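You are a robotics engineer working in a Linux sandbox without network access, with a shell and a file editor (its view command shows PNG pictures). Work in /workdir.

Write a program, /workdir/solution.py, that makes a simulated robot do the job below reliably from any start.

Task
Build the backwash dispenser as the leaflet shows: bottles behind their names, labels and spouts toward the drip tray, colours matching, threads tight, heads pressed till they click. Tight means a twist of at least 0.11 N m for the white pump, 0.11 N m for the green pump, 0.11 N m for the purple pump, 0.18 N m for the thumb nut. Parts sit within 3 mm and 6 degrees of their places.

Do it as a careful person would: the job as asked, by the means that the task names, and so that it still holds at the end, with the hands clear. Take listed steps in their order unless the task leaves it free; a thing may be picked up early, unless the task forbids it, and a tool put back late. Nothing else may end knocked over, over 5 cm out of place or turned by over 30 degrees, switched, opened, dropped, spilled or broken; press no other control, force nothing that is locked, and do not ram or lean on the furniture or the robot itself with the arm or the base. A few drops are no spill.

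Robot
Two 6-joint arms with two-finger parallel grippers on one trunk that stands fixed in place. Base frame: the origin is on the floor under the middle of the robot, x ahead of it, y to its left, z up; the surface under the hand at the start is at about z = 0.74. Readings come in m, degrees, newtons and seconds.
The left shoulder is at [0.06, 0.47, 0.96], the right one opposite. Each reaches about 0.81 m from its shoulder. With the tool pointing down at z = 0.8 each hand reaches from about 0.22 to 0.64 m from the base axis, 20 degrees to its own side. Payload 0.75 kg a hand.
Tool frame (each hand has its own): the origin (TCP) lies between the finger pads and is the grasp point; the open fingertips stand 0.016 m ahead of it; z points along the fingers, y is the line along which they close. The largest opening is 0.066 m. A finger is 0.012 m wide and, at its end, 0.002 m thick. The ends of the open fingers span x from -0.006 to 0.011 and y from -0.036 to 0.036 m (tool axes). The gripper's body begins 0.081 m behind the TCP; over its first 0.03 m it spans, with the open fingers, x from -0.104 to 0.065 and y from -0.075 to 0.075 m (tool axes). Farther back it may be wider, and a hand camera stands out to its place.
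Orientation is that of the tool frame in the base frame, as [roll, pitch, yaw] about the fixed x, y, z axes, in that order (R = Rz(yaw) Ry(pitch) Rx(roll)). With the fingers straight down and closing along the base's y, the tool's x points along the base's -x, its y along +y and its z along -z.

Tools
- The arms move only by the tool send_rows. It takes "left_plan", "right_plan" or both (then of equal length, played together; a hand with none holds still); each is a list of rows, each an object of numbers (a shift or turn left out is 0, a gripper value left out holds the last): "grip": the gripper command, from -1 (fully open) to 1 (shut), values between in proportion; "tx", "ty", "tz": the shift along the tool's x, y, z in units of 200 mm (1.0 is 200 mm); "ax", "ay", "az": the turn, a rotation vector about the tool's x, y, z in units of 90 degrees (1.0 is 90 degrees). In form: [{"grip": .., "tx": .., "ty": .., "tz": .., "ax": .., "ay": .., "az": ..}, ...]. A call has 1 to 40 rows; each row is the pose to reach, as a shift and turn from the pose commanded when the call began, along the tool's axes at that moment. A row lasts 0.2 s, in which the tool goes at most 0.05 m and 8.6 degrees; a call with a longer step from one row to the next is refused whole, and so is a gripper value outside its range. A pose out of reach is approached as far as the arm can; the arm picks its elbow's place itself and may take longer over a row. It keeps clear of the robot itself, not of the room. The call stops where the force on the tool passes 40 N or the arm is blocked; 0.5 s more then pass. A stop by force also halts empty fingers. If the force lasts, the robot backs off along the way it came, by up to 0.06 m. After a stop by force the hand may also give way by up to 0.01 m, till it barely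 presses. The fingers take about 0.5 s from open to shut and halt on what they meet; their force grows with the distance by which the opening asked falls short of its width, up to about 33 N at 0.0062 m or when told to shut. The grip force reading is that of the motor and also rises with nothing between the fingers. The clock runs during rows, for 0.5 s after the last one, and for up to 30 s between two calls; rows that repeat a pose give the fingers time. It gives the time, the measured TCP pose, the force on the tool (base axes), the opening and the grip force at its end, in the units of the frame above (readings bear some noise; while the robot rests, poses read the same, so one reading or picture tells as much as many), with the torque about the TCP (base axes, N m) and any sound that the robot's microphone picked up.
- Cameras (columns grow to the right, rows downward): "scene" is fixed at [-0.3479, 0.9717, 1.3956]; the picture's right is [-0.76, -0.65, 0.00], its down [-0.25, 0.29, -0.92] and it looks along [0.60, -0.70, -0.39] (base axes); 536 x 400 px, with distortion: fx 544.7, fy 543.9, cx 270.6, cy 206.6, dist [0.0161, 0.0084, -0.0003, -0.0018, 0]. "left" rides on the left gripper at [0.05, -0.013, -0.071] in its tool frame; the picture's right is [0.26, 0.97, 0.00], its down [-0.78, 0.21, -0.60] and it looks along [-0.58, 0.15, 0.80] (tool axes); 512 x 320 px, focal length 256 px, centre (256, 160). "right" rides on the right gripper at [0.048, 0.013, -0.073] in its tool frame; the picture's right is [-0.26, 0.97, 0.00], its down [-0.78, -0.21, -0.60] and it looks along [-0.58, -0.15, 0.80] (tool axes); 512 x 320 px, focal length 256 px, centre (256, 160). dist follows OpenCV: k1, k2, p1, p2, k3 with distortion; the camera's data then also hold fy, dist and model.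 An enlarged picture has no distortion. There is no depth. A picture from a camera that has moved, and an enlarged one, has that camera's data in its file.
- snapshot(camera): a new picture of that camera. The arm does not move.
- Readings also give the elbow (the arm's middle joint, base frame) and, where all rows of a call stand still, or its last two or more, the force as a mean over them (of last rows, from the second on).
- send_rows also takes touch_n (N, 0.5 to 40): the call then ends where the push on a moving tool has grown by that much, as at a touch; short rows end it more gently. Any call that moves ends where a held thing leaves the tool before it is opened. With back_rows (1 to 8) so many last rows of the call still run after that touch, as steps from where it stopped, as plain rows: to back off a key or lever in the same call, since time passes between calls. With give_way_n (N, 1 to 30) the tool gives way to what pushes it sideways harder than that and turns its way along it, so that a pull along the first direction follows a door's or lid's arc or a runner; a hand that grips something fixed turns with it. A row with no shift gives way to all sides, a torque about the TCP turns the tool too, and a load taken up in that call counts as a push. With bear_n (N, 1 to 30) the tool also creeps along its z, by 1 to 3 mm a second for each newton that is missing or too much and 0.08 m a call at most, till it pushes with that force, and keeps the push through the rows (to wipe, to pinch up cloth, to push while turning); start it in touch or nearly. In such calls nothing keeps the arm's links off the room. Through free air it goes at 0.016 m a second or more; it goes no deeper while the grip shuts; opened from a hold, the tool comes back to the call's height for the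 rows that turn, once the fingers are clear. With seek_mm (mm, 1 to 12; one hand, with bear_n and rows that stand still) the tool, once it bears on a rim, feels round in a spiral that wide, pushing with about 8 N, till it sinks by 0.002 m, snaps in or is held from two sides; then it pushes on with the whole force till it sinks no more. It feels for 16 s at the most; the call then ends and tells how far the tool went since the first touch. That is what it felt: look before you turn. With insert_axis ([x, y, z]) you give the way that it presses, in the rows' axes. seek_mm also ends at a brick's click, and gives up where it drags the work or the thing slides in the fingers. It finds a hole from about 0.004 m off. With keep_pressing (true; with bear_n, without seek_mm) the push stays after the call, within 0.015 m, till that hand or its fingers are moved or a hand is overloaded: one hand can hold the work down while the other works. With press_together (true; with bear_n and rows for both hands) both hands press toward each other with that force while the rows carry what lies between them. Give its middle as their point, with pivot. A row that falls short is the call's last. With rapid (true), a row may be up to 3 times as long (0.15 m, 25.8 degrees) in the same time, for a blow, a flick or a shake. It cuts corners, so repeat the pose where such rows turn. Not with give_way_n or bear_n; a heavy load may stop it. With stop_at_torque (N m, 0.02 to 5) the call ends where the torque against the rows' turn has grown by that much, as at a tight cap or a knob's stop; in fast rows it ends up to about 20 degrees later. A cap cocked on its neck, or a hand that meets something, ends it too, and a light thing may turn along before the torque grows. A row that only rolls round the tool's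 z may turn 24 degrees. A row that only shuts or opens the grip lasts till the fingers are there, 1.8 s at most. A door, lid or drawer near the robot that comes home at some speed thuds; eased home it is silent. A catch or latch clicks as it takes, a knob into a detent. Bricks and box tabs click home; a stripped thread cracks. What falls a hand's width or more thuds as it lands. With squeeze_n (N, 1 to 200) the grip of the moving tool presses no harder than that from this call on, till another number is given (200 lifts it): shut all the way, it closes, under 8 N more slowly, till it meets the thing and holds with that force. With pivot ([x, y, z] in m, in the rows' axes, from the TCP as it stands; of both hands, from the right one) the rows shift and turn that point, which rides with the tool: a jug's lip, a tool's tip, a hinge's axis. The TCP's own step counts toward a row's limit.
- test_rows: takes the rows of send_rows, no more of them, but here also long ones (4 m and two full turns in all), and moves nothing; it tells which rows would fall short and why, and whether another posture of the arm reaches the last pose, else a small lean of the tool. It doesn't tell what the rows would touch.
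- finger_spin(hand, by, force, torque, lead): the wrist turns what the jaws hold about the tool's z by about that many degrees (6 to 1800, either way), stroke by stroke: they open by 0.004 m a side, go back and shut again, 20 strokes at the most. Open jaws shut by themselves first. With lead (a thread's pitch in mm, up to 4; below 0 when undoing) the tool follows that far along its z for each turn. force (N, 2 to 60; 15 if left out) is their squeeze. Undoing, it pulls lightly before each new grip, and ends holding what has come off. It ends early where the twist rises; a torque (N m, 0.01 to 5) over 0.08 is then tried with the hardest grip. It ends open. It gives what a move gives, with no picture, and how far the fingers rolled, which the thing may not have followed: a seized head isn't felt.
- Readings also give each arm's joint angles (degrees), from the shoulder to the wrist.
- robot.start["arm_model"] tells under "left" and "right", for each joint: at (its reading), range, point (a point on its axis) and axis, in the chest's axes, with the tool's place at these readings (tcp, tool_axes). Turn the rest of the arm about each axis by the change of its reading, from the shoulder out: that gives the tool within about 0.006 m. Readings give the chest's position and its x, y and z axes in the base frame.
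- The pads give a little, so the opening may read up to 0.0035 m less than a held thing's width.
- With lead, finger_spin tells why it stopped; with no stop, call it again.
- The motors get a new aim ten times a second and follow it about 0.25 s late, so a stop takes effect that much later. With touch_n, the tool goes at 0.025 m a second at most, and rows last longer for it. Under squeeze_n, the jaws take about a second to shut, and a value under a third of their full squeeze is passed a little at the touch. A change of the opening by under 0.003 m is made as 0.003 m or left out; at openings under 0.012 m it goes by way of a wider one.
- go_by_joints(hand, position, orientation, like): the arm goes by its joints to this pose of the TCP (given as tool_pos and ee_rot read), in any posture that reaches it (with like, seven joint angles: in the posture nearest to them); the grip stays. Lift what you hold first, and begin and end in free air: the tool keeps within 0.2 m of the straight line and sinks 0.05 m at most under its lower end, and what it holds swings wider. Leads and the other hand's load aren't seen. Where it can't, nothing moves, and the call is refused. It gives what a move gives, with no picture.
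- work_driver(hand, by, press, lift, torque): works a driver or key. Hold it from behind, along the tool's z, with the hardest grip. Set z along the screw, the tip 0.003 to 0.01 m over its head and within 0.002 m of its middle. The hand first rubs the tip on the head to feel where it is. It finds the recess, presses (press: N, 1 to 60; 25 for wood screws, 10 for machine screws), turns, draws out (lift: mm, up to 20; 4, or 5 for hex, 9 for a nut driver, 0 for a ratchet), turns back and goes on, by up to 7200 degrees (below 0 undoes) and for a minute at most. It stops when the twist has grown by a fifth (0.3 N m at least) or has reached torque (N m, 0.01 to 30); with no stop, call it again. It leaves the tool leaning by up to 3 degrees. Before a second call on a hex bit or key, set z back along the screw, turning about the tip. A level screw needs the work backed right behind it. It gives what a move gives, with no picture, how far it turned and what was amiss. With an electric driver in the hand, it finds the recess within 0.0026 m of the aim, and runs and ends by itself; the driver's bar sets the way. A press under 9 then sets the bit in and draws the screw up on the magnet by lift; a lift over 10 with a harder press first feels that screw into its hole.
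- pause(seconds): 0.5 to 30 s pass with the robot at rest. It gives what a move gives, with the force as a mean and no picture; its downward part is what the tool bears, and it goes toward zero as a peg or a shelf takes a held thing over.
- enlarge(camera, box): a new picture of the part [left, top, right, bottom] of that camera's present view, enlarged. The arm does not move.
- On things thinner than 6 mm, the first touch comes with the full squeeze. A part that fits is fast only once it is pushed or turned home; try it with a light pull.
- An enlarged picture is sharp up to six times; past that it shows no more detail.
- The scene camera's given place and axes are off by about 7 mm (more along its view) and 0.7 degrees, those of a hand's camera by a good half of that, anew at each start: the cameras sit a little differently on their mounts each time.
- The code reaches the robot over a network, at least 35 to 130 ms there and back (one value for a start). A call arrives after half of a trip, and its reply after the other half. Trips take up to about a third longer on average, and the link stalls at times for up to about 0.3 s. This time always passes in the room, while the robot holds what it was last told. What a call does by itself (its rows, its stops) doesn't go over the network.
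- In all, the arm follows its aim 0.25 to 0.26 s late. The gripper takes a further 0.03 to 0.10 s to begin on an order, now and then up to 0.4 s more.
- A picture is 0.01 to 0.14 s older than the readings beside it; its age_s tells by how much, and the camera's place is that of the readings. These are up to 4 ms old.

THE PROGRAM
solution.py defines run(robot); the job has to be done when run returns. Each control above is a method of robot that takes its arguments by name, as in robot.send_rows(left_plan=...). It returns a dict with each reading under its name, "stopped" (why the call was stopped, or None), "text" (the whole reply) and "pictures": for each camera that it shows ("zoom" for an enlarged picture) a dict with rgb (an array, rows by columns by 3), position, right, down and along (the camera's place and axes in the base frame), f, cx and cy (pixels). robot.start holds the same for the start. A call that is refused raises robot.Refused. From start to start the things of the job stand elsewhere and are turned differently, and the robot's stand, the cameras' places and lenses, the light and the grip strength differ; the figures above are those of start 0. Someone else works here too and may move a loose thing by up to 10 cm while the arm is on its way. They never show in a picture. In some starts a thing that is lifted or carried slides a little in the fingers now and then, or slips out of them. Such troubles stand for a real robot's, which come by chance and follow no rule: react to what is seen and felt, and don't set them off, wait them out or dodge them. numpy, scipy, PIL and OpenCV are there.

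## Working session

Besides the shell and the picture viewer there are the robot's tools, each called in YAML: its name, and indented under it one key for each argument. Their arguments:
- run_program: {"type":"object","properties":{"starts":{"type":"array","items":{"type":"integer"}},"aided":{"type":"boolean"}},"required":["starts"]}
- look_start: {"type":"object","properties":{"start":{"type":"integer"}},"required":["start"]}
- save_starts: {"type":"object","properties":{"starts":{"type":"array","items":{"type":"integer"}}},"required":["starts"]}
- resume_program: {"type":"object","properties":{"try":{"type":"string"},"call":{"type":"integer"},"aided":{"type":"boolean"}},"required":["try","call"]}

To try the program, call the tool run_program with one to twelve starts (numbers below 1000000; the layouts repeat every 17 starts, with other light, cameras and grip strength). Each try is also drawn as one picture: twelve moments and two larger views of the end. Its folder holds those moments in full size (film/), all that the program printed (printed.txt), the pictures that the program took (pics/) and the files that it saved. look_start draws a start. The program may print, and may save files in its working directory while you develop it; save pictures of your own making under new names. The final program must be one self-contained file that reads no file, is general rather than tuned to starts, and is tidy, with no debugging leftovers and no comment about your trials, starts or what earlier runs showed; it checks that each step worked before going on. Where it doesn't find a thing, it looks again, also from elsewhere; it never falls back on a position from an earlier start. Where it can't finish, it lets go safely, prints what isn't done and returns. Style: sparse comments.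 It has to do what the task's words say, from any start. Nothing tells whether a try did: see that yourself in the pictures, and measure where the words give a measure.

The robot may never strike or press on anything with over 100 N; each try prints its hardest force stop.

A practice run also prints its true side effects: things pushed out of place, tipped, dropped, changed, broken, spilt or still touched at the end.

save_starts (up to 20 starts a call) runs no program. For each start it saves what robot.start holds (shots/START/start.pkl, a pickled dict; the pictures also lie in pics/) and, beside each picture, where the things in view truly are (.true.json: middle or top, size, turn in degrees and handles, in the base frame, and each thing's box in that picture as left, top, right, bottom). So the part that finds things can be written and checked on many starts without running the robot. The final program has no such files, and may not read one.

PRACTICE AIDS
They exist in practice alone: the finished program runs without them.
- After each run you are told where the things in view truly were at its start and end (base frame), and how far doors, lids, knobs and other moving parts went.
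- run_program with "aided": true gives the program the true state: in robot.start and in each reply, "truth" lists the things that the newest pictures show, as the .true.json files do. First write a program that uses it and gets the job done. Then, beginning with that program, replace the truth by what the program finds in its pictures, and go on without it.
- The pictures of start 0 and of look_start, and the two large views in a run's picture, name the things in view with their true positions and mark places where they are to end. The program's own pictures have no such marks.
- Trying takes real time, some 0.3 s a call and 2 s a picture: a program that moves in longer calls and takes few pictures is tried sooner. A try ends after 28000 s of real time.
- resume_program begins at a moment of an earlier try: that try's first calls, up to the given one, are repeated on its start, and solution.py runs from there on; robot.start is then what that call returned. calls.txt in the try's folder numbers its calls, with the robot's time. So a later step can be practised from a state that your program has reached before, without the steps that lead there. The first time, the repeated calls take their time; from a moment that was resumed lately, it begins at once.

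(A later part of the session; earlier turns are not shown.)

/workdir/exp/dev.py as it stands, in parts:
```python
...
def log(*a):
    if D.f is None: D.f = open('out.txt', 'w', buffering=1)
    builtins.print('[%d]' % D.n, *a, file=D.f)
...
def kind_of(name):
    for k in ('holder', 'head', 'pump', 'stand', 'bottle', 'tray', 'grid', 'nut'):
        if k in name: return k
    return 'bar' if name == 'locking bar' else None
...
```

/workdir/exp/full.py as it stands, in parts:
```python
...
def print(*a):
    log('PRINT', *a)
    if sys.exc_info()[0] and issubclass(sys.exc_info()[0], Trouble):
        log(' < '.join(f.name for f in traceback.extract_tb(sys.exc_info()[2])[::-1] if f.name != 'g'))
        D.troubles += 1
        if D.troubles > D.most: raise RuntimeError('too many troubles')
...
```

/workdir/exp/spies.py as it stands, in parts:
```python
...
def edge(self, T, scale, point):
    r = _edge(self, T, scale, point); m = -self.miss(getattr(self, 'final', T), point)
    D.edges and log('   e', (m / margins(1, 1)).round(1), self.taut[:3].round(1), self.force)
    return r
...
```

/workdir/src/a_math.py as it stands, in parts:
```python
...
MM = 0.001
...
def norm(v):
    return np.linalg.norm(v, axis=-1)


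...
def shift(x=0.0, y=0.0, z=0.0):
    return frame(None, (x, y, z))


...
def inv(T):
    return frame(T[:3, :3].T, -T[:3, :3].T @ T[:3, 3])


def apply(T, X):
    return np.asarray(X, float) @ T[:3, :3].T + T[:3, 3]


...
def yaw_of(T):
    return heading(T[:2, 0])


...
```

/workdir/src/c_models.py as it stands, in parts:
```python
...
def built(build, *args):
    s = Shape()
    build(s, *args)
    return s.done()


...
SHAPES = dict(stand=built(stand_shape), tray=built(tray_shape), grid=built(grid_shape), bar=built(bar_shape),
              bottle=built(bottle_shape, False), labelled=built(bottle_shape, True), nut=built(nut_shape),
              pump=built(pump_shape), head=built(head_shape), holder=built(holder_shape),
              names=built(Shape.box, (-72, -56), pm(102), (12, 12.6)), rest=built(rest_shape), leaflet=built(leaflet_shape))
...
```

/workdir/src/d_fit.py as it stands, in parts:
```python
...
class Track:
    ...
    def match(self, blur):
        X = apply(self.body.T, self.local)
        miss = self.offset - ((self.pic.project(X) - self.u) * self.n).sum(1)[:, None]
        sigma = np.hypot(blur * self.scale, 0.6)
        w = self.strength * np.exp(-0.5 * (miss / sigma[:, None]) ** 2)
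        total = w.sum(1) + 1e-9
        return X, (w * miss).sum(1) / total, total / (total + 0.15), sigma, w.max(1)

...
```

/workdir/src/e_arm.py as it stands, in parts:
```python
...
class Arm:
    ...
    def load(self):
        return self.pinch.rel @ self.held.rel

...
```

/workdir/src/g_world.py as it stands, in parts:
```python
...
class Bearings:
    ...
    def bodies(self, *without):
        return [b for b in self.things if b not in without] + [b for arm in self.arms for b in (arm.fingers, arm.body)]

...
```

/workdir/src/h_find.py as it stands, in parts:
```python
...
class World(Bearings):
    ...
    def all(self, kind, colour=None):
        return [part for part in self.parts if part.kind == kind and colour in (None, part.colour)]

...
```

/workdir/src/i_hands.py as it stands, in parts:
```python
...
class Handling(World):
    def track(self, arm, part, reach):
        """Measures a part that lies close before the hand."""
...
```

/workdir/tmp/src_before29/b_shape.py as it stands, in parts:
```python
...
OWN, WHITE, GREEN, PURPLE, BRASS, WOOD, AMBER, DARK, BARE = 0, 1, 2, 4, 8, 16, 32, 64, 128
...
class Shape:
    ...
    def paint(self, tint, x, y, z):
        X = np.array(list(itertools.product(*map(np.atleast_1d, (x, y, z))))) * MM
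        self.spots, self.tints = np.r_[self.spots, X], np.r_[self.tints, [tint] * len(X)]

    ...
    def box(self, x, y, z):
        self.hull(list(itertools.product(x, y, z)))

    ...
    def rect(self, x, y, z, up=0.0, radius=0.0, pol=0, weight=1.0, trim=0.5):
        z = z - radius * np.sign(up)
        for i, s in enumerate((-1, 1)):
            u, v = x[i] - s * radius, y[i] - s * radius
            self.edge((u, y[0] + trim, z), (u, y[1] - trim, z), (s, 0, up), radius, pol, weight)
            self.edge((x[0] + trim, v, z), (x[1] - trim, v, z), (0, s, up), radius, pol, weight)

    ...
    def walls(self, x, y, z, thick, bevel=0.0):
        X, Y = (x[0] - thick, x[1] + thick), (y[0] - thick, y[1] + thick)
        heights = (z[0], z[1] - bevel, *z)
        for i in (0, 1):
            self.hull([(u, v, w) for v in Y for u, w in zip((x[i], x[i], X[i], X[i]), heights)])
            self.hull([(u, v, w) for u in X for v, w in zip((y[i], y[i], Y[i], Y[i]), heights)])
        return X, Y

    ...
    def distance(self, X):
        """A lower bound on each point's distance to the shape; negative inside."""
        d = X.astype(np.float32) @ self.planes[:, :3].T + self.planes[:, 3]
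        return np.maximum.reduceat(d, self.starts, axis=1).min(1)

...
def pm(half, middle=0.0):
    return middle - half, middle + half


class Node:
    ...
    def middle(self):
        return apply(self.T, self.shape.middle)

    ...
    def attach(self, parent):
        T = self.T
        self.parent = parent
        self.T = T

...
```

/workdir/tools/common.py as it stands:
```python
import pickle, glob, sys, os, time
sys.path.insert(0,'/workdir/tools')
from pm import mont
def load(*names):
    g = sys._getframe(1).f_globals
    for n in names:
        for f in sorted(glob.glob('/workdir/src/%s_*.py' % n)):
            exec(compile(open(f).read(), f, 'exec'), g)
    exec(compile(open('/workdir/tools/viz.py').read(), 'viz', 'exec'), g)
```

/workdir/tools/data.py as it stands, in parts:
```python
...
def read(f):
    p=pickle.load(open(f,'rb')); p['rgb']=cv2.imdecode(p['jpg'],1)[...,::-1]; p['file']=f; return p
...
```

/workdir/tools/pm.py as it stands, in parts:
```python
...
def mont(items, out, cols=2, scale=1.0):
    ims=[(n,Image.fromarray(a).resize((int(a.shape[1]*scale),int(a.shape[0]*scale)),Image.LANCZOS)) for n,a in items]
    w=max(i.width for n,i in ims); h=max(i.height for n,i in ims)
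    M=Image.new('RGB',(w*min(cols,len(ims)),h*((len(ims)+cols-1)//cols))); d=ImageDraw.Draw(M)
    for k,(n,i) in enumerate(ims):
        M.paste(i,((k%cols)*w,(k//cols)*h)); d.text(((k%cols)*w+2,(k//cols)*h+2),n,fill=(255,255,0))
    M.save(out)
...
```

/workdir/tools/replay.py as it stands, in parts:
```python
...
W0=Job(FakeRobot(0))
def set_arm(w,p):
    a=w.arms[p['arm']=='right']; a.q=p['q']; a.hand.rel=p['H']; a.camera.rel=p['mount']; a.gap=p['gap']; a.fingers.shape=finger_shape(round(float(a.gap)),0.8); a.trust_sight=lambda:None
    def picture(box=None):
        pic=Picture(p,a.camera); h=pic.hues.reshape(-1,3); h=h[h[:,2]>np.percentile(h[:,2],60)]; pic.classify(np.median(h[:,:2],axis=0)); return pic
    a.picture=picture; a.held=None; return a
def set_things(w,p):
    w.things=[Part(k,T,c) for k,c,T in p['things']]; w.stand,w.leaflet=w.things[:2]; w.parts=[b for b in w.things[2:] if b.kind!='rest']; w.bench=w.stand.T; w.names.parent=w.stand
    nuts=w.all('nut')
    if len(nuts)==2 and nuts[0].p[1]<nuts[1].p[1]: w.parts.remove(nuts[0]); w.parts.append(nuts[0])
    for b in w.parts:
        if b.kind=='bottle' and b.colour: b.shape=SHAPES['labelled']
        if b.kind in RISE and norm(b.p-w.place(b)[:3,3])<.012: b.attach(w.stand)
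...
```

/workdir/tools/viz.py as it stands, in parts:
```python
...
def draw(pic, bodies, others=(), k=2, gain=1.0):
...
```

```bash
cd /workdir && cat src/l_job.py exp/dev.py exp/spies.py exp/full.py; cat tools/ed.py tools/o.sh
```

```text
# ---------------------------------------------------------------- the job

MOST_TOW = 0.04, 12       # how far the stand may be drawn and turned


def dispenser_shape(s):
    s.box(pm(26, ROW), pm(144), (0, 170))


class Job(Fitting):
    def post_grasp(self, arm, step):
        post = apply(self.stand.T, (ROW * MM, arm.side * POST * MM, 0.05))
        here, there, best = self.space(), self.space(*self.assembly()), (np.inf, None)
        for aside, lean in itertools.product(range(-40, 41, 10), range(45, 81, 5)):
            H = shift(*post) @ pinch((0, 0, 0), pointing(heading(post - arm.shoulder) + aside, lean), 6)
            cost = here.way_out(arm, H, 28)[0] + there.way_out(arm, shift(*step) @ H, 28)[0] + abs(aside) / 100
            best = min(best, (cost, H), key=lambda b: b[0])
        return best[1]

    def best_stand(self, effort):
        """The pose near its first one in which the stand makes for the least effort."""
        home, best = self.stand.T, (effort(), None)
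        for share, turned in itertools.product((0.5, 1), (0, -0.5, 0.5, -1, 1)):
            self.stand.T = shift(-share * MOST_TOW[0]) @ self.bench @ turn(EZ, share * turned * MOST_TOW[1])
            hit = [b for b in self.things if b not in self.assembly() and overlap(b, self.stand) > -6]
            cost = 2 + share + abs(turned) + len(hit)
            if cost < best[0] and self.stand.p[0] < home[0, 3] and all(b.kind in SMALL for b in hit):
                best = min(best, (cost + effort(), self.stand.T), key=lambda b: b[0])
        self.stand.T = home
        return best[1]

    def tow(self, effort):
        """Draws the stand a few centimetres nearer, post by post, if that spares much effort."""
        goal = Node(self.best_stand(effort), None, self.stand.shape)
        if goal.rel is None:
            return
        for part in self.loose():
            if overlap(part, goal) > -6:
                self.set_aside(part, [goal])
        self.draw_stand(goal)

    def draw_stand(self, goal):
        for arm in self.arms * 2:
            post, pivot = [np.array([ROW, side * POST, 0]) * MM for side in (arm.side, -arm.side)]
            step = apply(goal.T, post) - apply(self.stand.T, post)
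            H = self.post_grasp(arm, step) if step[0] < -0.012 else None
            if H is not None:
                self.reach_for(arm, None, H, 28)
                arm.settle(H, margins(1.5, 2), tries=3)
                arm.grip(0)
                if arm.gap > 8:
                    start, post, pivot = arm.hand.p, *apply(self.stand.T, [post, pivot])
                    self.haul(arm, step)
                    went = (arm.hand.p - start) * (1, 1, 0)
                    self.stand.T = shift(*went) @ about(post, align(post - pivot, post + went - pivot)) @ self.stand.T
                arm.grip(28, rows=2)
                self.withdraw(arm, None)
                self.watch(arm, apply(self.stand.T, self.stand.shape.corners))

    def clear_stand(self):
        """Moves what lies on the stand or would be shut in behind the dispenser."""
        dispenser = Node(np.eye(4), self.stand, built(dispenser_shape))
        for part in self.loose():
            def effort(*extra):
                return self.access(part, self.loose(), extra)[0]
            if part.kind in SMALL and effort() > 12:
                self.tow(effort)
            if part.kind in SMALL and (overlap(part, self.stand) > -3 or effort(dispenser) > effort() + 2):
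                self.set_aside(part, [dispenser])

    def stretch(self):
        """How awkward the bar and the pumps will be to fit."""
        move = self.plan(*self.all('bar'))
        far = [min(norm((self.place(pump)[:3, 3] - arm.shoulder)[:2]) for arm in self.arms) for pump in self.all('pump')]
        return (move.cost if move else 50) + max(max(far) - 0.69, 0) / 0.007

    def return_holder(self):
        for holder in self.all('holder') if self.holder_home is not None else ():
            self.inspect(holder)
            if norm(holder.p - self.holder_home[:3, 3]) > 0.025:
                self.drag(holder, self.holder_home)

    def free_hand(self, arm):
        """After a trouble: puts back what the hand still holds, and backs off."""
        part = arm.held
        if part and arm.gap < arm.width - 4:
            self.lose(self.release(arm))
        elif part and part.kind != 'holder':
            if norm((part.p - self.place(part)[:3, 3])[:2]) < 0.03:
                arm.slide(shift(z=max(RISE[part.kind] - self.off(part)[2] * MM, 0.005)) @ arm.hand.T, 0.15)
            return self.put_down(arm, arm.origin)
        elif part:
            self.rough.add(self.release(arm))
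        elif arm.gap < WIDEST - 3:
            arm.grip(arm.gap + LET_GO, rows=2)
        if arm.gap < WIDEST - 3 or self.space().hand_room(arm, arm.hand.T, WIDEST) < 10:
            self.withdraw(arm, part)

    def persist(self, step, *arguments):
        """Does a step, and does it again after a trouble; tells whether it got done."""
        for _ in range(4):
            try:
                step(*arguments)
                return True
            except Trouble as trouble:
                print(f'Trouble: {trouble}.')
            for arm in self.arms:
                try:
                    self.free_hand(arm)
                except Trouble as trouble:
                    print(f'Trouble: {trouble}.')
        return False

    def agenda(self):
        """The steps in the leaflet's order."""
        yield 'finding the parts', self.explore
        yield 'clearing the stand', self.clear_stand
        for kind in RISE:
            parts = sorted(self.all(kind), key=lambda part: kind in SMALL and part.colour != 'green')
            for part in parts:
                yield f'fitting the {part}', self.install, part
                if kind == 'pump':
                    yield f'tightening the {part}', self.screw, part
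                if kind == 'head':
                    yield f'pressing the {part} home', self.push_home, part
            if kind == 'bottle':
                yield 'drawing the stand within reach', self.tow, self.stretch
            for part in parts if kind == 'nut' else ():
                yield 'tightening a nut', self.screw, part

    def review(self):
        """Looks the finished dispenser over."""
        arm = self.arms[0]
        self.go(arm, self.parking(arm))
        self.watch(arm, np.vstack([apply(b.T, b.shape.corners) for b in self.assembly() if b.kind in SMALL]))
        for part in self.assembly()[1:]:
            if part.kind in SMALL:
                self.sight(arm, part, self.seat(part, self.place(part)))
            if not self.seated(part):
                print(f'Not done: the {part} is off its place.')

    def rest(self):
        for arm in self.arms:
            self.go(arm, self.parking(arm))

    def build(self):
        for name, *step in self.agenda():
            if not self.persist(*step):
                print(f'Not done: {name}, and the steps after it.')
                break
        else:
            self.persist(self.review)
        if not self.persist(self.return_holder):
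            print('Not done: putting the holder back.')
        self.persist(self.rest)


def run(robot):
    cv2.setNumThreads(1)
    Job(robot).build()


# ======================================================================== DEV HARNESS
import pickle, sys, time, traceback, os, builtins
np.set_printoptions(precision=2, suppress=True, linewidth=200)
cv2.setNumThreads(1)
class D: f = None; n = 0; truth = {}; calls = []; w = None; t0 = 0; save = True; edges = False
def log(*a):
    if D.f is None: D.f = open('out.txt', 'w', buffering=1)
    builtins.print('[%d]' % D.n, *a, file=D.f)
def ps(T): return '%s yaw %.1f tilt %.1f' % ((T[:3, 3] / MM).round(1), yaw_of(T), tilt_of(T))
def tw(d): return '%s mm %s deg' % ((d[:3] / MM).round(2), (d[3:] / DEG).round(2))
def kind_of(name):
    for k in ('holder', 'head', 'pump', 'stand', 'bottle', 'tray', 'grid', 'nut'):
        if k in name: return k
    return 'bar' if name == 'locking bar' else None
def colour_of(name):
    return dict(white='white', green='green', purple='purple', shampoo='white', conditioner='green', toner='purple').get(name.split()[0])
def true_pose(t):
    k = kind_of(t['name']); T = flat(*t['centre'][:2], t['foot_top_z'][0], t['yaw'] + 90)
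    return T @ shift(0.0165) if k == 'head' else T
def note_truth(L):
    for t in L or []:
        key = t['name']
        if 'nut' in key:
            old = [k for k in D.truth if 'nut' in k and norm(np.subtract(D.truth[k]['centre'], t['centre'])) < 0.02]
            key = old[0] if old else 'thumb nut %d' % len(D.truth)
        D.truth[key] = dict(t, n=D.n)
_call = Link.call
def call(self, name, **a):
    D.n += 1
    cmd = {arm.name: [arm.ik(arm.command @ untwist(np.array([r.get(k, 0) for k in ('tx', 'ty', 'tz', 'ax', 'ay', 'az')]) * np.repeat([0.2, np.pi / 2], 3))) for r in a[arm.name + '_plan']] for arm in self.arms if arm.name + '_plan' in a}
    r = _call(self, name, **a)
    note_truth(r.get('truth'))
    D.calls.append(dict(n=D.n, name=name, cmd=cmd, q={arm.name: arm.q for arm in self.arms}, opt={k: (len(v) if 'plan' in k else v) for k, v in a.items()}, **{k: v for k, v in r.items() if k not in ('pictures', 'truth')}))
    if r.get('stopped') or r.get('heard'): log('   *', name, (r.get('stopped') or '')[:90], r.get('heard'))
    return r
Link.call = call
def state():
    return [(b.kind, b.colour, b.T) for b in D.w.things]
_picture = Arm.picture
def picture(self, box=None):
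    p = _picture(self, box); p.n = D.n
    if D.save:
        pickle.dump(dict(jpg=cv2.imencode('.jpg', p.rgb[..., ::-1], [cv2.IMWRITE_JPEG_QUALITY, 97, cv2.IMWRITE_JPEG_SAMPLING_FACTOR, cv2.IMWRITE_JPEG_SAMPLING_FACTOR_444])[1], f=p.f, cx=p.centre[0] + .5, cy=p.centre[1] + .5, box=box,
            arm=self.name, q=self.q, gap=self.gap, H=self.hand.T, mount=self.camera.rel, things=state(), truth=self.link.reading.get('truth'),
            held=self.held and D.w.things.index(self.held)), open('p%05d%s.pkl' % (D.n, 'w' if box is None else 'z'), 'wb'))
    return p
Arm.picture = picture
def spy(cls, name, show=lambda r, *a, **k: r):
    f = getattr(cls, name)
    def g(*a, **k):
        r = f(*a, **k); log(name, show(r, *a, **k)); return r
    g.__name__ = name; setattr(cls, name, g)
def guarded(main):
    def run(robot):
        D.t0 = time.time(); note_truth(robot.start.get('truth'))
        try: main(robot)
        except Exception: log(traceback.format_exc()); builtins.print(traceback.format_exc().splitlines()[-1])
        log('end: real %.0f s, cpu %.0f s, clock %s' % (time.time() - D.t0, time.process_time(), D.calls and D.calls[-1].get('clock')))
        pickle.dump(dict(calls=D.calls, truth=D.truth), open('log.pkl', 'wb'))
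    return run
def checkpoint(w):
    """state to go on from with resume_program (call number in the file name)"""
    nodes = w.things + [p for p in w.parts if p not in w.things]
    def ref(n): return None if n is None else nodes.index(n) if n in nodes else 'left' if n is w.arms[0].pinch else 'right'
    S = dict(nodes=[(b.kind, b.shape is SHAPES['labelled'], ref(b.parent), {k: v for k, v in vars(b).items() if k not in ('shape', 'parent')}) for b in nodes],
             things=len(w.things), parts=[nodes.index(p) for p in w.parts], world={k: getattr(w, k) for k in ('bench', 'bounds', 'floor')}, truth=D.truth, n=D.n,
             pinch=[a.pinch.rel for a in w.arms], extra={k: getattr(w, k) for k in ('holder_home',) if hasattr(w, k)}, parked=[a.name for a in w.parked], reading={k: v for k, v in w.link.reading.items() if k not in ('pictures', 'truth')},
             arms=[(ref(a.held), a.camera.rel, {k: v for k, v in vars(a).items() if k not in ('link', 'held') and not isinstance(v, Node)}) for a in w.arms])
    pickle.dump(S, open('state%05d.pkl' % D.n, 'wb')); log('checkpoint', D.n)
def restore(cls, robot, file=None):
    fresh = file is None
    if fresh: file = '/workdir/states/%s.pkl' % os.getcwd().split('start')[-1]
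    S = pickle.load(open(file, 'rb'))
    class R:
        start = dict(S['reading'], pictures=pickle.load(open('/workdir/shots/0/start.pkl', 'rb'))['pictures'])
        def __getattr__(self, k): return getattr(robot, k)
    w = D.w = cls(robot if fresh else R()); nodes = [Part(k[0], np.eye(4)) for k in S['nodes']]
    def deref(r): return None if r is None else nodes[r] if isinstance(r, int) else w.arms[r == 'right'].pinch
    for b, (kind, lab, parent, v) in zip(nodes, S['nodes']):
        vars(b).update(v); b.parent = deref(parent)
        if lab: b.shape = SHAPES['labelled']
    w.things, w.parts = nodes[:S['things']], [nodes[i] for i in S['parts']]; w.stand, w.leaflet = nodes[:2]; w.names.parent = w.stand
    vars(w).update(S['world']); w.parked = [a for a in w.arms if a.name in S['parked']]; D.truth, D.n = S['truth'], S['n']
    vars(w).update(S.get('extra', {}))
    for a, T in zip(w.arms, S.get('pinch', [])): a.pinch.rel = T
    for a, (held, mount, v) in zip(w.arms, S['arms']):
        if fresh: v = {k: v[k] for k in ('errors', 'casts', 'view', 'bias')}; w.parked = []; D.n = 0
        vars(a).update(v); a.camera.rel = mount; a.held = deref(held); a.update()
    for a in w.arms if fresh else (): w.travel(a, w.parking(a)); a.reset(a.q); w.parked = list(w.arms)
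    return w
spy(Handling, 'track', lambda r, w, arm, part, *a: (bool(r), part, '%.2f %.0f' % w.note[:2], tw(w.note[2]), tw(w.note[3])))
spy(Handling, 'measure', lambda r, w, arm: ('%.2f %.0f' % (r, w.note[0]), tw(w.note[1]), 'sd', tw(w.note[2]), 'gap %.1f' % arm.gap, arm.force))
spy(Handling, 'find_stand', lambda r, w, arm: (arm, '%.2f' % w.note[0], tw(w.note[1]), ps(w.stand.T)))
spy(Handling, 'take', lambda r, w, p, m: (r, p, 'gap %.1f of %.1f' % (m.arm.gap, m.width), tw(twist(inv(p.T @ m.grasp) @ m.arm.hand.T))))
spy(Fetching, 'plan', lambda m, w, p, *a: m and '==== %s %s cost %.1f %s grasp %s lean %.0f/%.0f q %s %s' % (p, m.arm, m.cost, 'relay' if m.then else 'direct', ps(m.grasp), 180 - tilt_of(p.T @ m.grasp), 180 - tilt_of(m.goal @ m.grasp), m.arm.joints(p.T @ m.grasp).round(), m.arm.joints(m.goal @ m.grasp).round()))
spy(World, 'discover', lambda r, w, arm, wide: (arm, wide.n, w.missing()))
spy(World, 'recheck', lambda r, w, part, *a: (r, part, part in w.rough, ps(part.T)))
spy(Fetching, 'drag', lambda r, w, h, goal: (ps(h.T), ps(goal)))
def true_off(part):
    """truth of the part in the true stand's axes"""
    T = [t for t in D.truth.values() if kind_of(t['name']) == part.kind and part.colour in (None, colour_of(t['name'])) and t['n'] > D.n - 5]
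    if not T or 'dispenser stand' not in D.truth: return ''
    t = min(T, key=lambda t: norm(t['centre'] - part.middle)); S = D.truth['dispenser stand']
    P = frame(D.w.stand.T, (*S['centre'][:2], TABLE)) @ inv(D.w.stand.T) @ part.T
    return 'err %s tilt %s' % (((apply(P, part.shape.middle) - t['centre']) / MM).round(1), t['tilt'])
spy(Job, 'sight', lambda f, w, arm, part, seat, *a: '%s sc %.2f F %s %s' % (w.off(part, seat.T), f, arm.force, true_off(part)))
_edge = Arm.edge
def edge(self, T, scale, point):
    r = _edge(self, T, scale, point); m = -self.miss(getattr(self, 'final', T), point)
    D.edges and log('   e', (m / margins(1, 1)).round(1), self.taut[:3].round(1), self.force)
    return r
Arm.edge = edge
_sink = Arm.sink
def sink(self, T, *a, **k):
    self.final = T; r = _sink(self, T, *a, **k); del self.final; log('sink', r, (-self.miss(T, a[1]) / margins(1, 1)).round(1), self.force); return r
Arm.sink = sink
spy(Arm, 'wiggle', lambda r, a, T, point, *b, **k: ((-a.miss(T, point) / margins(1, 1)).round(1), a.force))
def START(): return int(os.getcwd().split('start')[-1])
def truth_of(part):
    T = [t for t in D.w.link.reading.get('truth') or [] if kind_of(t['name']) == part.kind]
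    t = min(T, key=lambda t: norm(t['centre'] - part.middle)) if T else None
    return t and (t['centre'], t['foot_top_z'], t['yaw'], t['tilt'])
spy(Handling, 'find_hand', lambda f, w, arm, *a, **k: (tw(w.note), ' '.join('%s %.2f/%.0f' % (b.kind, f.score(b), s) for b, s in f.seen.items() if s > 8)))
spy(Job, 'wrench', lambda r, w, p: (p, r[0], 'lean %.0f' % (180 - tilt_of(r[1])), r[2], r[0].joints(shift(*p.p) @ r[1]).round(), r[0].joints(shift(*p.p) @ turn(EZ, -r[2]) @ r[1]).round()))
Job.noted = lambda w: log('stroke', *w.note)
spy(Handling, 'haul', lambda r, w, arm, step: (step / MM, arm.force, arm.gap))
import builtins
def print(*a):
    log('PRINT', *a)
    if sys.exc_info()[0] and issubclass(sys.exc_info()[0], Trouble):
        log(' < '.join(f.name for f in traceback.extract_tb(sys.exc_info()[2])[::-1] if f.name != 'g'))
        D.troubles += 1
        if D.troubles > D.most: raise RuntimeError('too many troubles')
D.troubles, D.most = 0, 7
_persist = Job.persist
def persist(self, step, *a):
    name = getattr(step, '__name__', '')
    r = _persist(self, step, *a)
    log('STEP', name, a if a and isinstance(a[0], Part) else '', r, a and isinstance(a[0], Part) and truth_of(a[0]), 'clock', self.link.reading['clock'], 'real %.0f' % (time.time() - D.t0)); checkpoint(self)
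    return r
Job.persist = persist
@guarded
def run(robot):
    D.w = Job(robot); D.w.build()
def ed(f, *pairs):
    import glob
    f, = glob.glob('/workdir/src/%s_*.py' % f) if len(f) == 1 else ['/workdir/' + f]
    s = open(f).read()
    for a, b in zip(pairs[::2], pairs[1::2]):
        if isinstance(a, tuple):
            i = s.index(a[0]); j = s.index(a[1], i + 1) if a[1] else len(s); assert s.count(a[0]) == 1, a
            s = s[:i] + b + s[j:]
        else:
            assert s.count(a) == 1, (s.count(a), a)
            s = s.replace(a, b)
    open(f, 'w').write(s)
#!/bin/bash
# o.sh run start [from] [to] [pattern]: compact log
awk -v a=${3:-0} -v b=${4:-999999} '{ if (match($0,/^\[[0-9]+\]/)) n=substr($0,2,RLENGTH-2)+0; if (n>=a && n<=b) print }' /workdir/runs/0$1_start$2/out.txt | grep -E "${5:-.}" | sed "s/  */ /g; s/\[ /[/g; s/ \]/]/g; s/'//g; s/array//" | cut -c1-${W:-170}
```

```bash
cd /workdir && cat tools/replay.py; cat tmp/m28.py; ls runs/030_start57 | grep -v '^p0' | head -20; cat runs/030_start57/printed.txt | tail -8; grep STEP runs/030_start56/out.txt | cut -c1-150 | tail -12; python - <<'E'
import pickle
L=pickle.load(open('/workdir/runs/030_start56/log.pkl','rb'))
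for k,t in L['truth'].items():
    if 'bottle' in k or 'stand' in k or 'head' in k: print(k,t['centre'],t['yaw'],t['tilt'],t['n'])
E
```

```text
"""exec: replays logged sight() calls"""
import sys,re; sys.path.insert(0,'/workdir/tools')
from common import *; load(*'abcdefghijkl'); exec(open('/workdir/tools/data.py').read())
def sights(dirs):
    for d in dirs:
        kind=None
        for l in open(d+'/out.txt'):
            m=re.match(r'\[(\d+)\] (sight|plan ==== (?:white |green |purple )?(\w+))',l)
            if m and m[3]: kind=m[3]
            elif m: yield d,int(m[1]),kind
W0=Job(FakeRobot(0))
def set_arm(w,p):
    a=w.arms[p['arm']=='right']; a.q=p['q']; a.hand.rel=p['H']; a.camera.rel=p['mount']; a.gap=p['gap']; a.fingers.shape=finger_shape(round(float(a.gap)),0.8); a.trust_sight=lambda:None
    def picture(box=None):
        pic=Picture(p,a.camera); h=pic.hues.reshape(-1,3); h=h[h[:,2]>np.percentile(h[:,2],60)]; pic.classify(np.median(h[:,:2],axis=0)); return pic
    a.picture=picture; a.held=None; return a
def set_things(w,p):
    w.things=[Part(k,T,c) for k,c,T in p['things']]; w.stand,w.leaflet=w.things[:2]; w.parts=[b for b in w.things[2:] if b.kind!='rest']; w.bench=w.stand.T; w.names.parent=w.stand
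    nuts=w.all('nut')
    if len(nuts)==2 and nuts[0].p[1]<nuts[1].p[1]: w.parts.remove(nuts[0]); w.parts.append(nuts[0])
    for b in w.parts:
        if b.kind=='bottle' and b.colour: b.shape=SHAPES['labelled']
        if b.kind in RISE and norm(b.p-w.place(b)[:3,3])<.012: b.attach(w.stand)
def stage_sight(d,n,kind):
    w=W0; z=glob.glob(d+'/p%05dz.pkl'%n); k=n-len(z); own,obs=read(d+'/p%05dw.pkl'%k),read(d+'/p%05dw.pkl'%(k-1))
    arm,other=set_arm(w,own),set_arm(w,obs); set_things(w,own); Z=[read(f) for f in z]
    other.enlarge=lambda *a:[Picture(p,other.camera) for p in Z]
    if own['held']:
        part=w.things[own['held']]; w.hold(arm,part)
    else: part=min(w.all(kind),key=lambda b:norm(b.middle-apply(arm.hand.T,(0,0,.06))))
    if part.kind=='nut' and norm((part.p-w.place(part)[:3,3])[:2])>.1: b=w.all('nut')[0]; w.parts.remove(b); w.parts.append(b)
    goal=min(w.goals(part),key=lambda T:norm(rvec(inv(T)@part.T)))
    truth=[t for p in [own,obs]+Z for t in p['truth'] or []]
    return w,arm,part,w.seat(part,goal),truth
def error(w,part,truth):
    T=[t for t in truth if kind_of(t['name'])==part.kind and part.colour in (None,colour_of(t['name']))]; S=[t for t in truth if 'stand' in t['name']]
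    if not T or not S: return None
    t=min(T,key=lambda t:norm(t['centre']-part.middle)); P=frame(w.stand.T,(*S[0]['centre'][:2],TABLE))@inv(w.stand.T)@part.T
    return np.r_[(apply(P,part.shape.middle)-t['centre'])/MM,tilt_of(P)-t['tilt']]
exec(open('tools/replay.py').read())
A=sys.argv[1:]; out=[]; t0=time.time(); rng=np.random.default_rng(1); noise=float(A[1])
for i,(d,n,kind) in enumerate(sights(sorted(glob.glob(A[0])))):
    if len(A)>2 and kind not in A[2:]: continue
    w,arm,part,seat,truth=stage_sight(d,n,kind)
    if arm.held: arm.pinch.rel=arm.pinch.rel@untwist(noise*rng.normal(0,1,6)*margins((3,.3,3),(.5,5,.5)))
    e0=error(w,part,truth); s=w.sight(arm,part,seat); e=error(w,part,truth)
    if e is not None: out.append((d[5:],n,kind,bool(arm.held),s,e0,e))
for kind in RISE:
    E=np.array([o[6] for o in out if o[2]==kind])
    if len(E): bad=(np.abs(E)>(2.2,2.5,2.2,2.5)).any(1); print(kind,len(E),'bad',bad.sum(),'mean',E[~bad].mean(0),'sd',E[~bad].std(0),'score %.2f'%np.median([o[4] for o in out if o[2]==kind]))
B=[o for o in out if (np.abs(o[6])>(2.2,2.5,2.2,2.5)).any()]
for o in B[::max(1,len(B)//12)]: print(*o[:4],'%.2f'%o[4],o[5].round(1),o[6].round(1))
print('%.2f s each'%((time.time()-t0)/len(out)))
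calls.txt
film
film.png
log.pkl
out.txt
pics
printed.txt
solution.py
state00145.pkl
state00185.pkl
state00268.pkl
state00308.pkl
state00507.pkl
state00510.pkl
[1141] STEP screw (purple pump,) True ([0.555, -0.036, 0.833], [0.764, 0.903], -170.0, 0) clock 1772.3 real 1813
[1212] STEP install (white pump,) True ([0.555, 0.104, 0.839], [0.77, 0.909], 129.0, 0) clock 1872.6 real 1922
[1272] STEP screw (white pump,) True ([0.555, 0.104, 0.833], [0.764, 0.903], 160.0, 0) clock 1992.1 real 2074
[1329] STEP install (green head,) True ([0.539, 0.034, 0.901], [0.891, 0.911], -87.0, 1) clock 2052.6 real 2154
[1329] STEP push_home (green head,) True ([0.539, 0.034, 0.901], [0.891, 0.911], -87.0, 1) clock 2052.6 real 2154
[1389] STEP install (purple head,) True ([0.539, -0.036, 0.901], [0.891, 0.911], -90.0, 1) clock 2118.1 real 2248
[1389] STEP push_home (purple head,) True ([0.539, -0.036, 0.901], [0.891, 0.911], -90.0, 1) clock 2118.1 real 2248
[1461] STEP install (white head,) True ([0.539, 0.104, 0.901], [0.892, 0.911], -90.0, 0) clock 2206.9 real 2357
[1461] STEP push_home (white head,) True ([0.539, 0.104, 0.901], [0.892, 0.911], -90.0, 0) clock 2206.9 real 2357
[1489] STEP review  True () clock 2218.5 real 2372
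[1489] STEP return_holder  True () clock 2218.5 real 2372
[1493] STEP rest  True () clock 2228.6 real 2374
shampoo refill bottle [0.556, 0.104, 0.814] -91.0 0 1493
conditioner refill bottle [0.555, 0.034, 0.814] -88.0 0 1493
toner refill bottle [0.555, -0.036, 0.814] -90.0 0 1493
white pump head [0.539, 0.104, 0.901] -90.0 0 1493
green pump head [0.539, 0.034, 0.901] -87.0 0 1493
purple pump head [0.539, -0.036, 0.901] -90.0 0 1493
dispenser stand [0.519, 0.034, 0.804] -90.0 0 1489
```

```bash
cd /workdir && cat > tmp/m30.py <<'E'
exec(open('tools/replay.py').read())
A=sys.argv[1:]; out=[]; rng=np.random.default_rng(1); t0=time.time()
for d in sorted(glob.glob(A[0])):
    last=-9
    for l in open(d+'/out.txt'):
        m=re.match(r'\[(\d+)\] track \(\w+, (?:white |green |purple )?(\w+)',l)
        if not m or (len(A)>2 and m[2] not in A[2:]): continue
        n=int(m[1]); first=n-last>3; last=n
        p=read(d+'/p%05dw.pkl'%n); w=W0; arm=set_arm(w,p); set_things(w,p)
        part=min(w.all(m[2]),key=lambda b:b.shape.distance(apply(inv(b.T),apply(arm.hand.T,[(0,0,.04)])))[0]); part.attach(None)
        T=[t for t in p['truth'] or [] if kind_of(t['name'])==part.kind]
        if not T: continue
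        t=min(T,key=lambda t:norm(t['centre']-part.middle)); e=lambda:((part.middle-t['centre'])/MM).round(1)[:2]
        part.T=shift(*rng.normal(0,float(A[1])*(1 if first else .3),2)*MM)@part.T
        e0=e(); r=w.track(arm,part,12 if first else 4); out.append((d[5:],n,m[2],first,r,round(w.note[0],2),e0,e()))
for kind in sorted({o[2] for o in out}):
    O=[o for o in out if o[2]==kind]; print(kind,len(O),'failed',sum(not o[4] for o in O),'median err %.1f'%np.median([norm(o[7]) for o in O]),'bad',sum(norm(o[7])>4.5 for o in O))
for o in out:
    if o[2] not in('pump','holder') and (norm(o[7])>4.5 or not o[4]): print(*o)
print((time.time()-t0)/len(out))
E
python tmp/m30.py 'runs/0[23][0234]_start*' 0
```

```text
bar 17 failed 3 median err 2.7 bad 2
bottle 30 failed 3 median err 2.4 bad 1
grid 28 failed 4 median err 2.3 bad 0
head 8 failed 0 median err 1.9 bad 0
holder 8 failed 0 median err 3.6 bad 1
nut 30 failed 0 median err 3.1 bad 4
pump 43 failed 6 median err 2.6 bad 9
tray 22 failed 2 median err 4.3 bad 11
020_start35 21 tray True True 0.92 [ 7.9 -2.1] [ 3.8 -6.3]
020_start35 23 tray False True 0.96 [ 3.8 -6.3] [ 3.4 -3.7]
020_start37 6 tray True True 0.87 [-2.6  0.1] [-3.9 -8.1]
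020_start37 8 tray False True 0.89 [-3.7 -2.3] [-3.3 -3.9]
023_start34 6 bar True False 0.32 [0.5 0.3] [0.5 0.3]
023_start34 8 bar False False 0.31 [-0.5  0.8] [-0.5  0.8]
023_start36 6 bar True False 0.42 [-9.4  2.4] [-9.4  2.4]
023_start36 8 bar False True 0.93 [-7.8  5.6] [-6.4  4.7]
024_start35 21 tray True True 0.94 [ 7.9 -1.1] [ 3.9 -6.2]
024_start35 23 tray False True 0.96 [ 3.9 -6.2] [ 3.6 -4.1]
024_start35 191 bottle True True 0.81 [ 3.8 -1.2] [ 3.9 -3.6]
024_start37 6 tray True True 0.96 [-2.6  0.1] [-3.7 -4. ]
024_start37 8 tray False True 0.92 [-3.7 -4. ] [-3.7 -2.6]
024_start37 97 bottle False False 0 [-2.3 -0. ] [-2.3 -0. ]
024_start37 302 nut True True 0.9 [-4.9 -2.6] [-5.8 -2.7]
024_start37 304 nut False True 0.91 [-5.8 -2.7] [-5.8 -2.6]
024_start39 362 nut True True 0.94 [ 4.7 -0.4] [ 4.3 -1.7]
024_start39 364 nut False True 0.93 [ 4.3 -1.7] [ 4.3 -2.1]
030_start51 246 grid False False 0.35 [ 0.  -0.5] [ 0.  -0.5]
030_start51 293 grid False False 0.04 [ 0.5 -2.9] [ 0.5 -2.9]
030_start56 280 grid False False 0.41 [-0.2 -1.4] [-0.2 -1.4]
030_start57 272 bottle True False 0 [1.3 0.7] [1.3 0.7]
030_start57 274 bottle False False 0 [2.  0.6] [2.  0.6]
030_start61 157 tray True False 0 [3.1 2.7] [3.1 2.7]
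030_start61 159 tray False False 0 [ 1.  -9.6] [ 1.  -9.6]
030_start61 209 tray True True 0.95 [  0.8 -11. ] [ 2.7 -6.8]
030_start61 211 tray False True 0.92 [ 2.7 -6.8] [ 2.8 -9.6]
030_start61 496 grid False False 0.51 [0.9 3.9] [0.9 3.9]
0.07961337540739326
```

```bash
cd /workdir && cat tmp/m29.py; cat tools/viz.py | head -40; W=200 tools/o.sh 30 61 145 215 | cut -c1-190
```

```text
exec(open('tools/replay.py').read())
A=sys.argv[1:]; ims=[]
for a in A[2:]:
    d,n,kind,which=a.split(','); w,arm,part,seat,truth=stage_sight('runs/0%s_start%s'%tuple(d.split('/')),int(n),kind)
    s=w.sight(arm,part,seat); print(a,s,error(w,part,truth),w.off(part)); o=w.other(arm)
    for k in which:
        pic=dict(o=arm.picture,w=o.picture,z=lambda:o.enlarge()[0])[k]()
        ims.append((a,draw(pic,[part],w.bodies(),float(A[0]),float(A[1]))))
mont(ims,'tmp/a.png',2)
np.set_printoptions(precision=2, suppress=True, linewidth=170)
def cam_of(p): return frame(Rotation.from_matrix(np.c_[p['right'], p['down'], p['along']]).as_matrix(), p['position'])
def draw(pic, bodies, others=(), k=2, gain=1.0):
    im = cv2.resize((255*(pic.rgb/255.)**(1/gain)).astype(np.uint8), None, fx=k, fy=k, interpolation=cv2.INTER_CUBIC)
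    for b in bodies:
        t = Track(pic, b, list(others) + list(bodies), 1.5)
        if not len(t.local): continue
        hit = t.match(0.35)[4] > 0.25
        for u, h in zip(t.u, hit):
            cv2.circle(im, tuple(int(round(v)) for v in ((u + .5) * k - .5) * 16), 14, (0, 255, 0) if h else (255, 0, 0), -1, cv2.LINE_AA, 4)
    return im
def ortho(pic, T, xr, yr, res=0.2, grid=10, gain=1.0):
    xs = np.arange(xr[0], xr[1], res); ys = np.arange(yr[1], yr[0], -res)
    X = np.stack([*np.meshgrid(xs, ys), np.zeros((len(ys), len(xs)))], -1) * MM
    im = sample((255*(pic.rgb/255.)**(1/gain)).astype(np.uint8), pic.project(apply(T, X)))
    for x in range(int(np.ceil(xr[0] / grid)) * grid, int(xr[1]), grid):
        for y in range(int(np.ceil(yr[0] / grid)) * grid, int(yr[1]), grid):
            cv2.drawMarker(im, (round((x - xr[0]) / res), round((yr[1] - y) / res)), (255, 0, 0) if x and y else (0, 255, 255), cv2.MARKER_CROSS, 4)
        cv2.putText(im, str(x), (round((x - xr[0]) / res) - 8, im.shape[0] - 3), 0, 0.3, (0, 0, 255))
    for y in range(int(np.ceil(yr[0] / grid)) * grid, int(yr[1]), grid):
        cv2.putText(im, str(y), (0, round((yr[1] - y) / res) + 3), 0, 0.3, (0, 0, 255))
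    return im
[145] take (True, white pump, gap 33.0 of 33.4, [0.5 -1.94 -0.2] mm [0.18 0.05 -0.37] deg)
[147] measure (0.95 34, [-0.04 -1.97 0.9] mm [0.22 0.87 -0.51] deg, sd, [0.39 0.19 0.77] mm [1.84 1.18 0.8] deg, gap 33.0, ([0.4, 1.3, -1.6]))
[149] measure (0.94 34, [-0.26 -0.09 0.18] mm [0.05 -0.45 -0.01] deg, sd, [0.41 0.2 0.8] mm [1.84 1.21 0.81] deg, gap 33.0, ([-3.2, -5.8, 0.9]))
[154] STEP clear_stand True () clock 213.8 real 159
[154] checkpoint 154
[154] plan ==== tray left cost 5.0 direct grasp [0. -15.2 22.2] yaw -90.0 tilt 140.0 lean 40/40 q [-55. 58. 63. -43. 30. -114.] [-34. 58. 61. -47. 44. -96.]
[157] track (True, tray, 0.88 43, [-2.67 -12.16 0.02] mm [-0. 0. 0.13] deg, [-0.14 -0.01 0.79] mm [0. -0.02 0.] deg)
[159] track (True, tray, 0.94 36, [0.15 -0.71 0.] mm [0. 0. -0.06] deg, [-0.03 -0. 0.15] mm [0. 0.01 0.] deg)
[161] take (True, tray, gap 45.0 of 46.0, [0.95 -0.35 -0.02] mm [0.05 0.26 -0.12] deg)
[163] measure (0.96 25, [-0.23 -0.18 0.28] mm [0.11 0.03 -0.04] deg, sd, [2.51 0.27 2.15] mm [1.5 0.63 1.28] deg, gap 45.0, ([5.6, -6.2, -3.1]))
[165] measure (0.96 24, [0.26 -0.11 -0.31] mm [-0.13 -0.08 0.1] deg, sd, [2.52 0.28 2.15] mm [1.5 0.64 1.28] deg, gap 45.0, ([-0.5, 0.2, 0.4]))
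[167] find_stand (right, 0.93, [0.02 -2.21 -1.27] mm [-0.51 -0.18 -0.33] deg, [545.2 48.4 740.] yaw 2.3 tilt 0.0)
[170] sight [0.33 3.2 38.55 0.89 -0.24 -0.26] sc 0.86 F [-1.5 0.5 0.3] err [0.2 -8.9 0.5] tilt 0
[174] sight [0.46 -2.04 14.47 -0.57 -0.7 0.02] sc 0.83 F [-4.2 2.5 1.3] err [0.4 -11.9 0.5] tilt 1
[188] sink False [-0.4 -1.9 2.5 -0.3 -0.6 -0.] [-3. 0.8 4.]
[194] sink False [0. -2. 3. -0. 0.1 -0.1] [-2.8 1.1 6.1]
[197] sight [-0.41 -3.62 3.62 1.32 0.66 -0.28] sc 0.86 F [-2.8 1.1 6.1] err [0.9 -14.8 0.6] tilt 2
[204] sight [-0.48 -4.14 3.35 1.66 -0.74 -0.34] sc 0.86 F [4.5 -2.5 -1.1] err [0.6 -13.4 0.3] tilt 2
[204] PRINT Trouble: the tray does not sit right.
[204] install < persist
[206] plan ==== tray left cost 5.6 direct grasp [0. 32.8 24.5] yaw -90.0 tilt 155.0 lean 23/25 q [-35. 54. 61. -24. 52. -113.] [-34. 54. 62. -27. 50. -110.]
[209] track (True, tray, 0.95 36, [2.13 4.16 -0.13] mm [-0. -0. 0.37] deg, [0.08 0. -0.62] mm [-0.01 -0. -0.] deg)
[211] track (True, tray, 0.92 35, [-0.1 -2.83 0.03] mm [-0. 0. 0.03] deg, [-0.15 -0. 1.09] mm [0.01 -0.03 0.] deg)
[213] take (True, tray, gap 45.0 of 46.0, [3.26 2.28 1.37] mm [-0.26 0.14 0.32] deg)
[215] measure (0.88 32, [-0.4 0.11 -0.59] mm [-0.32 5.27 -2.27] deg, sd, [1.28 0.27 0.61] mm [1.21 0.66 0.61] deg, gap 45.0, ([0.2, 0.3, -3.]))
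```

```bash
cd /workdir && cat > tmp/m31.py <<'E'
exec(open('tools/replay.py').read())
ims=[]
for a in sys.argv[1:]:
    d,n,kind=a.split(','); p=read('runs/0%s_start%s/p%05dw.pkl'%(*d.split('/'),int(n))); w=W0; arm=set_arm(w,p); set_things(w,p)
    part=min(w.all(kind),key=lambda b:norm(b.middle-arm.hand.p)); w.track(arm,part,12)
    print([ (t['centre'],t['size'],t['yaw']) for t in p['truth'] if kind in t['name']],part.middle.round(4).tolist(),yaw_of(part.T))
    ims.append((a,draw(arm.picture(),[part],w.bodies(),1.5,1.8)))
mont(ims,'tmp/a.png',2)
E
python tmp/m31.py 30/61,157,tray 30/61,211,tray 24/35,21,tray 20/37,6,tray
```

```text
[([0.376, -0.091, 0.749], [0.21, 0.046, 0.018], -88.0)] [0.3767, -0.0945, 0.749] 2.5476164498168474
[([0.52, 0.054, 0.764], [0.21, 0.046, 0.018], -88.0)] [0.5202, 0.0546, 0.7644] 2.1508898781661188
[([0.444, -0.037, 0.749], [0.21, 0.046, 0.018], -86.0)] [0.4479, -0.0432, 0.749] 4.242180550685827
[([0.391, -0.148, 0.749], [0.21, 0.046, 0.018], -92.0)] [0.3871, -0.1561, 0.749] 177.85433015885323
```

View /workdir/tmp/a.png

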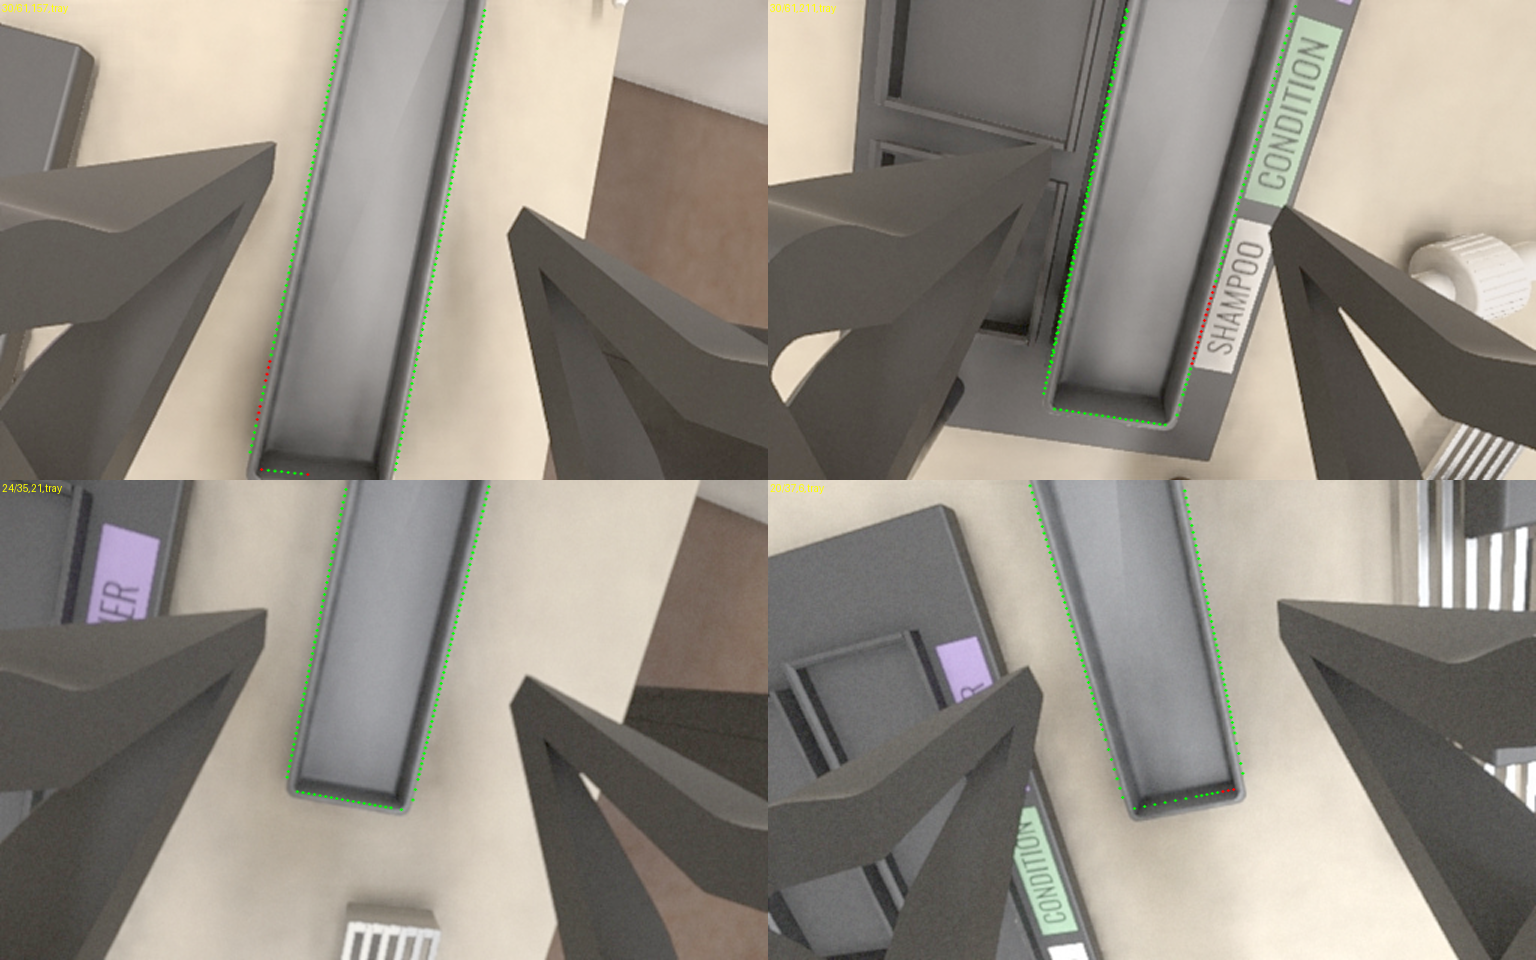

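```bash
cd /workdir && cat > tmp/m32.py <<'E'
exec(open('tools/replay.py').read())
def make(wi,li,zi,floor,wo=23.2,lo=105.1,r=2.7,zo=18.3):
    def f(s):
        s.paint(DARK, pm(12), (-98, -75, -40, 0, 40, 75, 98), 9)
        s.box(pm(23), pm(105), (0, 2.5))
        s.walls(pm(wi), pm(li), (0, zi), 23-wi)
        s.rect(pm(wo), pm(lo), zo, 1, r, trim=3)
        s.rect(pm(wo), pm(lo), 0, -1, 2.7, weight=0.4, trim=3)
        for k in (-1, 1):
            s.edge((k * wi, -100, zi), (k * wi, 100, zi), (-k, 0, 1))
            s.edge((-18, k * li, zi), (18, k * li, zi), (0, -k, 1))
        if floor: s.rect(pm(wi),pm(li),floor,weight=.4,trim=3)
    return built(f)
cases=[]
for d in sorted(glob.glob('runs/0[23][0234]_start*')):
    last=-9
    for l in open(d+'/out.txt'):
        m=re.match(r'\[(\d+)\] track \(\w+, (tray)',l)
        if m and not (d.endswith('61') and int(m[1])>157): cases.append((d,int(m[1])))
P=[read(d+'/p%05dw.pkl'%n) for d,n in cases]
for par in eval(sys.argv[1]):
    SHAPES['tray']=make(*par); E=[];S=[]
    for p in P:
        w=W0; arm=set_arm(w,p); set_things(w,p); part,=w.all('tray'); part.attach(None); t=[t for t in p['truth'] if 'tray' in t['name']][0]
        if w.track(arm,part,12): E.append((part.middle-t['centre'])[1]/MM); S.append(w.note[0])
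    print(par,np.round(E).astype(int),'%.3f'%np.mean(S))
E
python tmp/m32.py "[(20.5,102.5,18,0),(20.5,102.5,17,0),(21,103,17.5,0),(21,103,16.5,0),(21,103,17,2),(21,103,17,4),(20.5,102.5,17,4),(21,103,17,0,23.1,105.1,1.5,18),(21,103,17,0,23,105,1,18)]"
```

```text
(20.5, 102.5, 18, 0) [-4 -3 -2 -2 -3 -4 -2 -2 -2 -1  1  0 -1 -1 -3] 0.937
(20.5, 102.5, 17, 0) [-4 -3 -2 -2 -3 -4 -2 -2 -2 -1  1  0 -1  1  9] 0.944
(21, 103, 17.5, 0) [-4 -3 -2 -2 -3 -3 -1 -1 -2 -1  2  0  0  0  3] 0.926
(21, 103, 16.5, 0) [-3 -3 -1 -1 -3 -3 -1 -1 -2 -1  1  0  0  2  3] 0.942
(21, 103, 17, 2) [-3 -3 -2 -1 -3 -3 -1 -1 -2 -1  2  0  0  1  3] 0.932
(21, 103, 17, 4) [-3 -3 -2 -4 -5 -3 -3 -2  0 -1  1  0  0  8  5] 0.821
(20.5, 102.5, 17, 4) [ -4  -6  -2  -4  -4  -6  -2 -13  -2  -1   0   0  -2  -2  -1] 0.819
(21, 103, 17, 0, 23.1, 105.1, 1.5, 18) [-4 -3 -2 -1 -3 -3 -1 -1 -2 -1  2  0 -6  2  3] 0.943
(21, 103, 17, 0, 23, 105, 1, 18) [-4 -3 -2 -2 -4 -3 -1 -1 -2 -1  2  0 -6  1  9] 0.936
```

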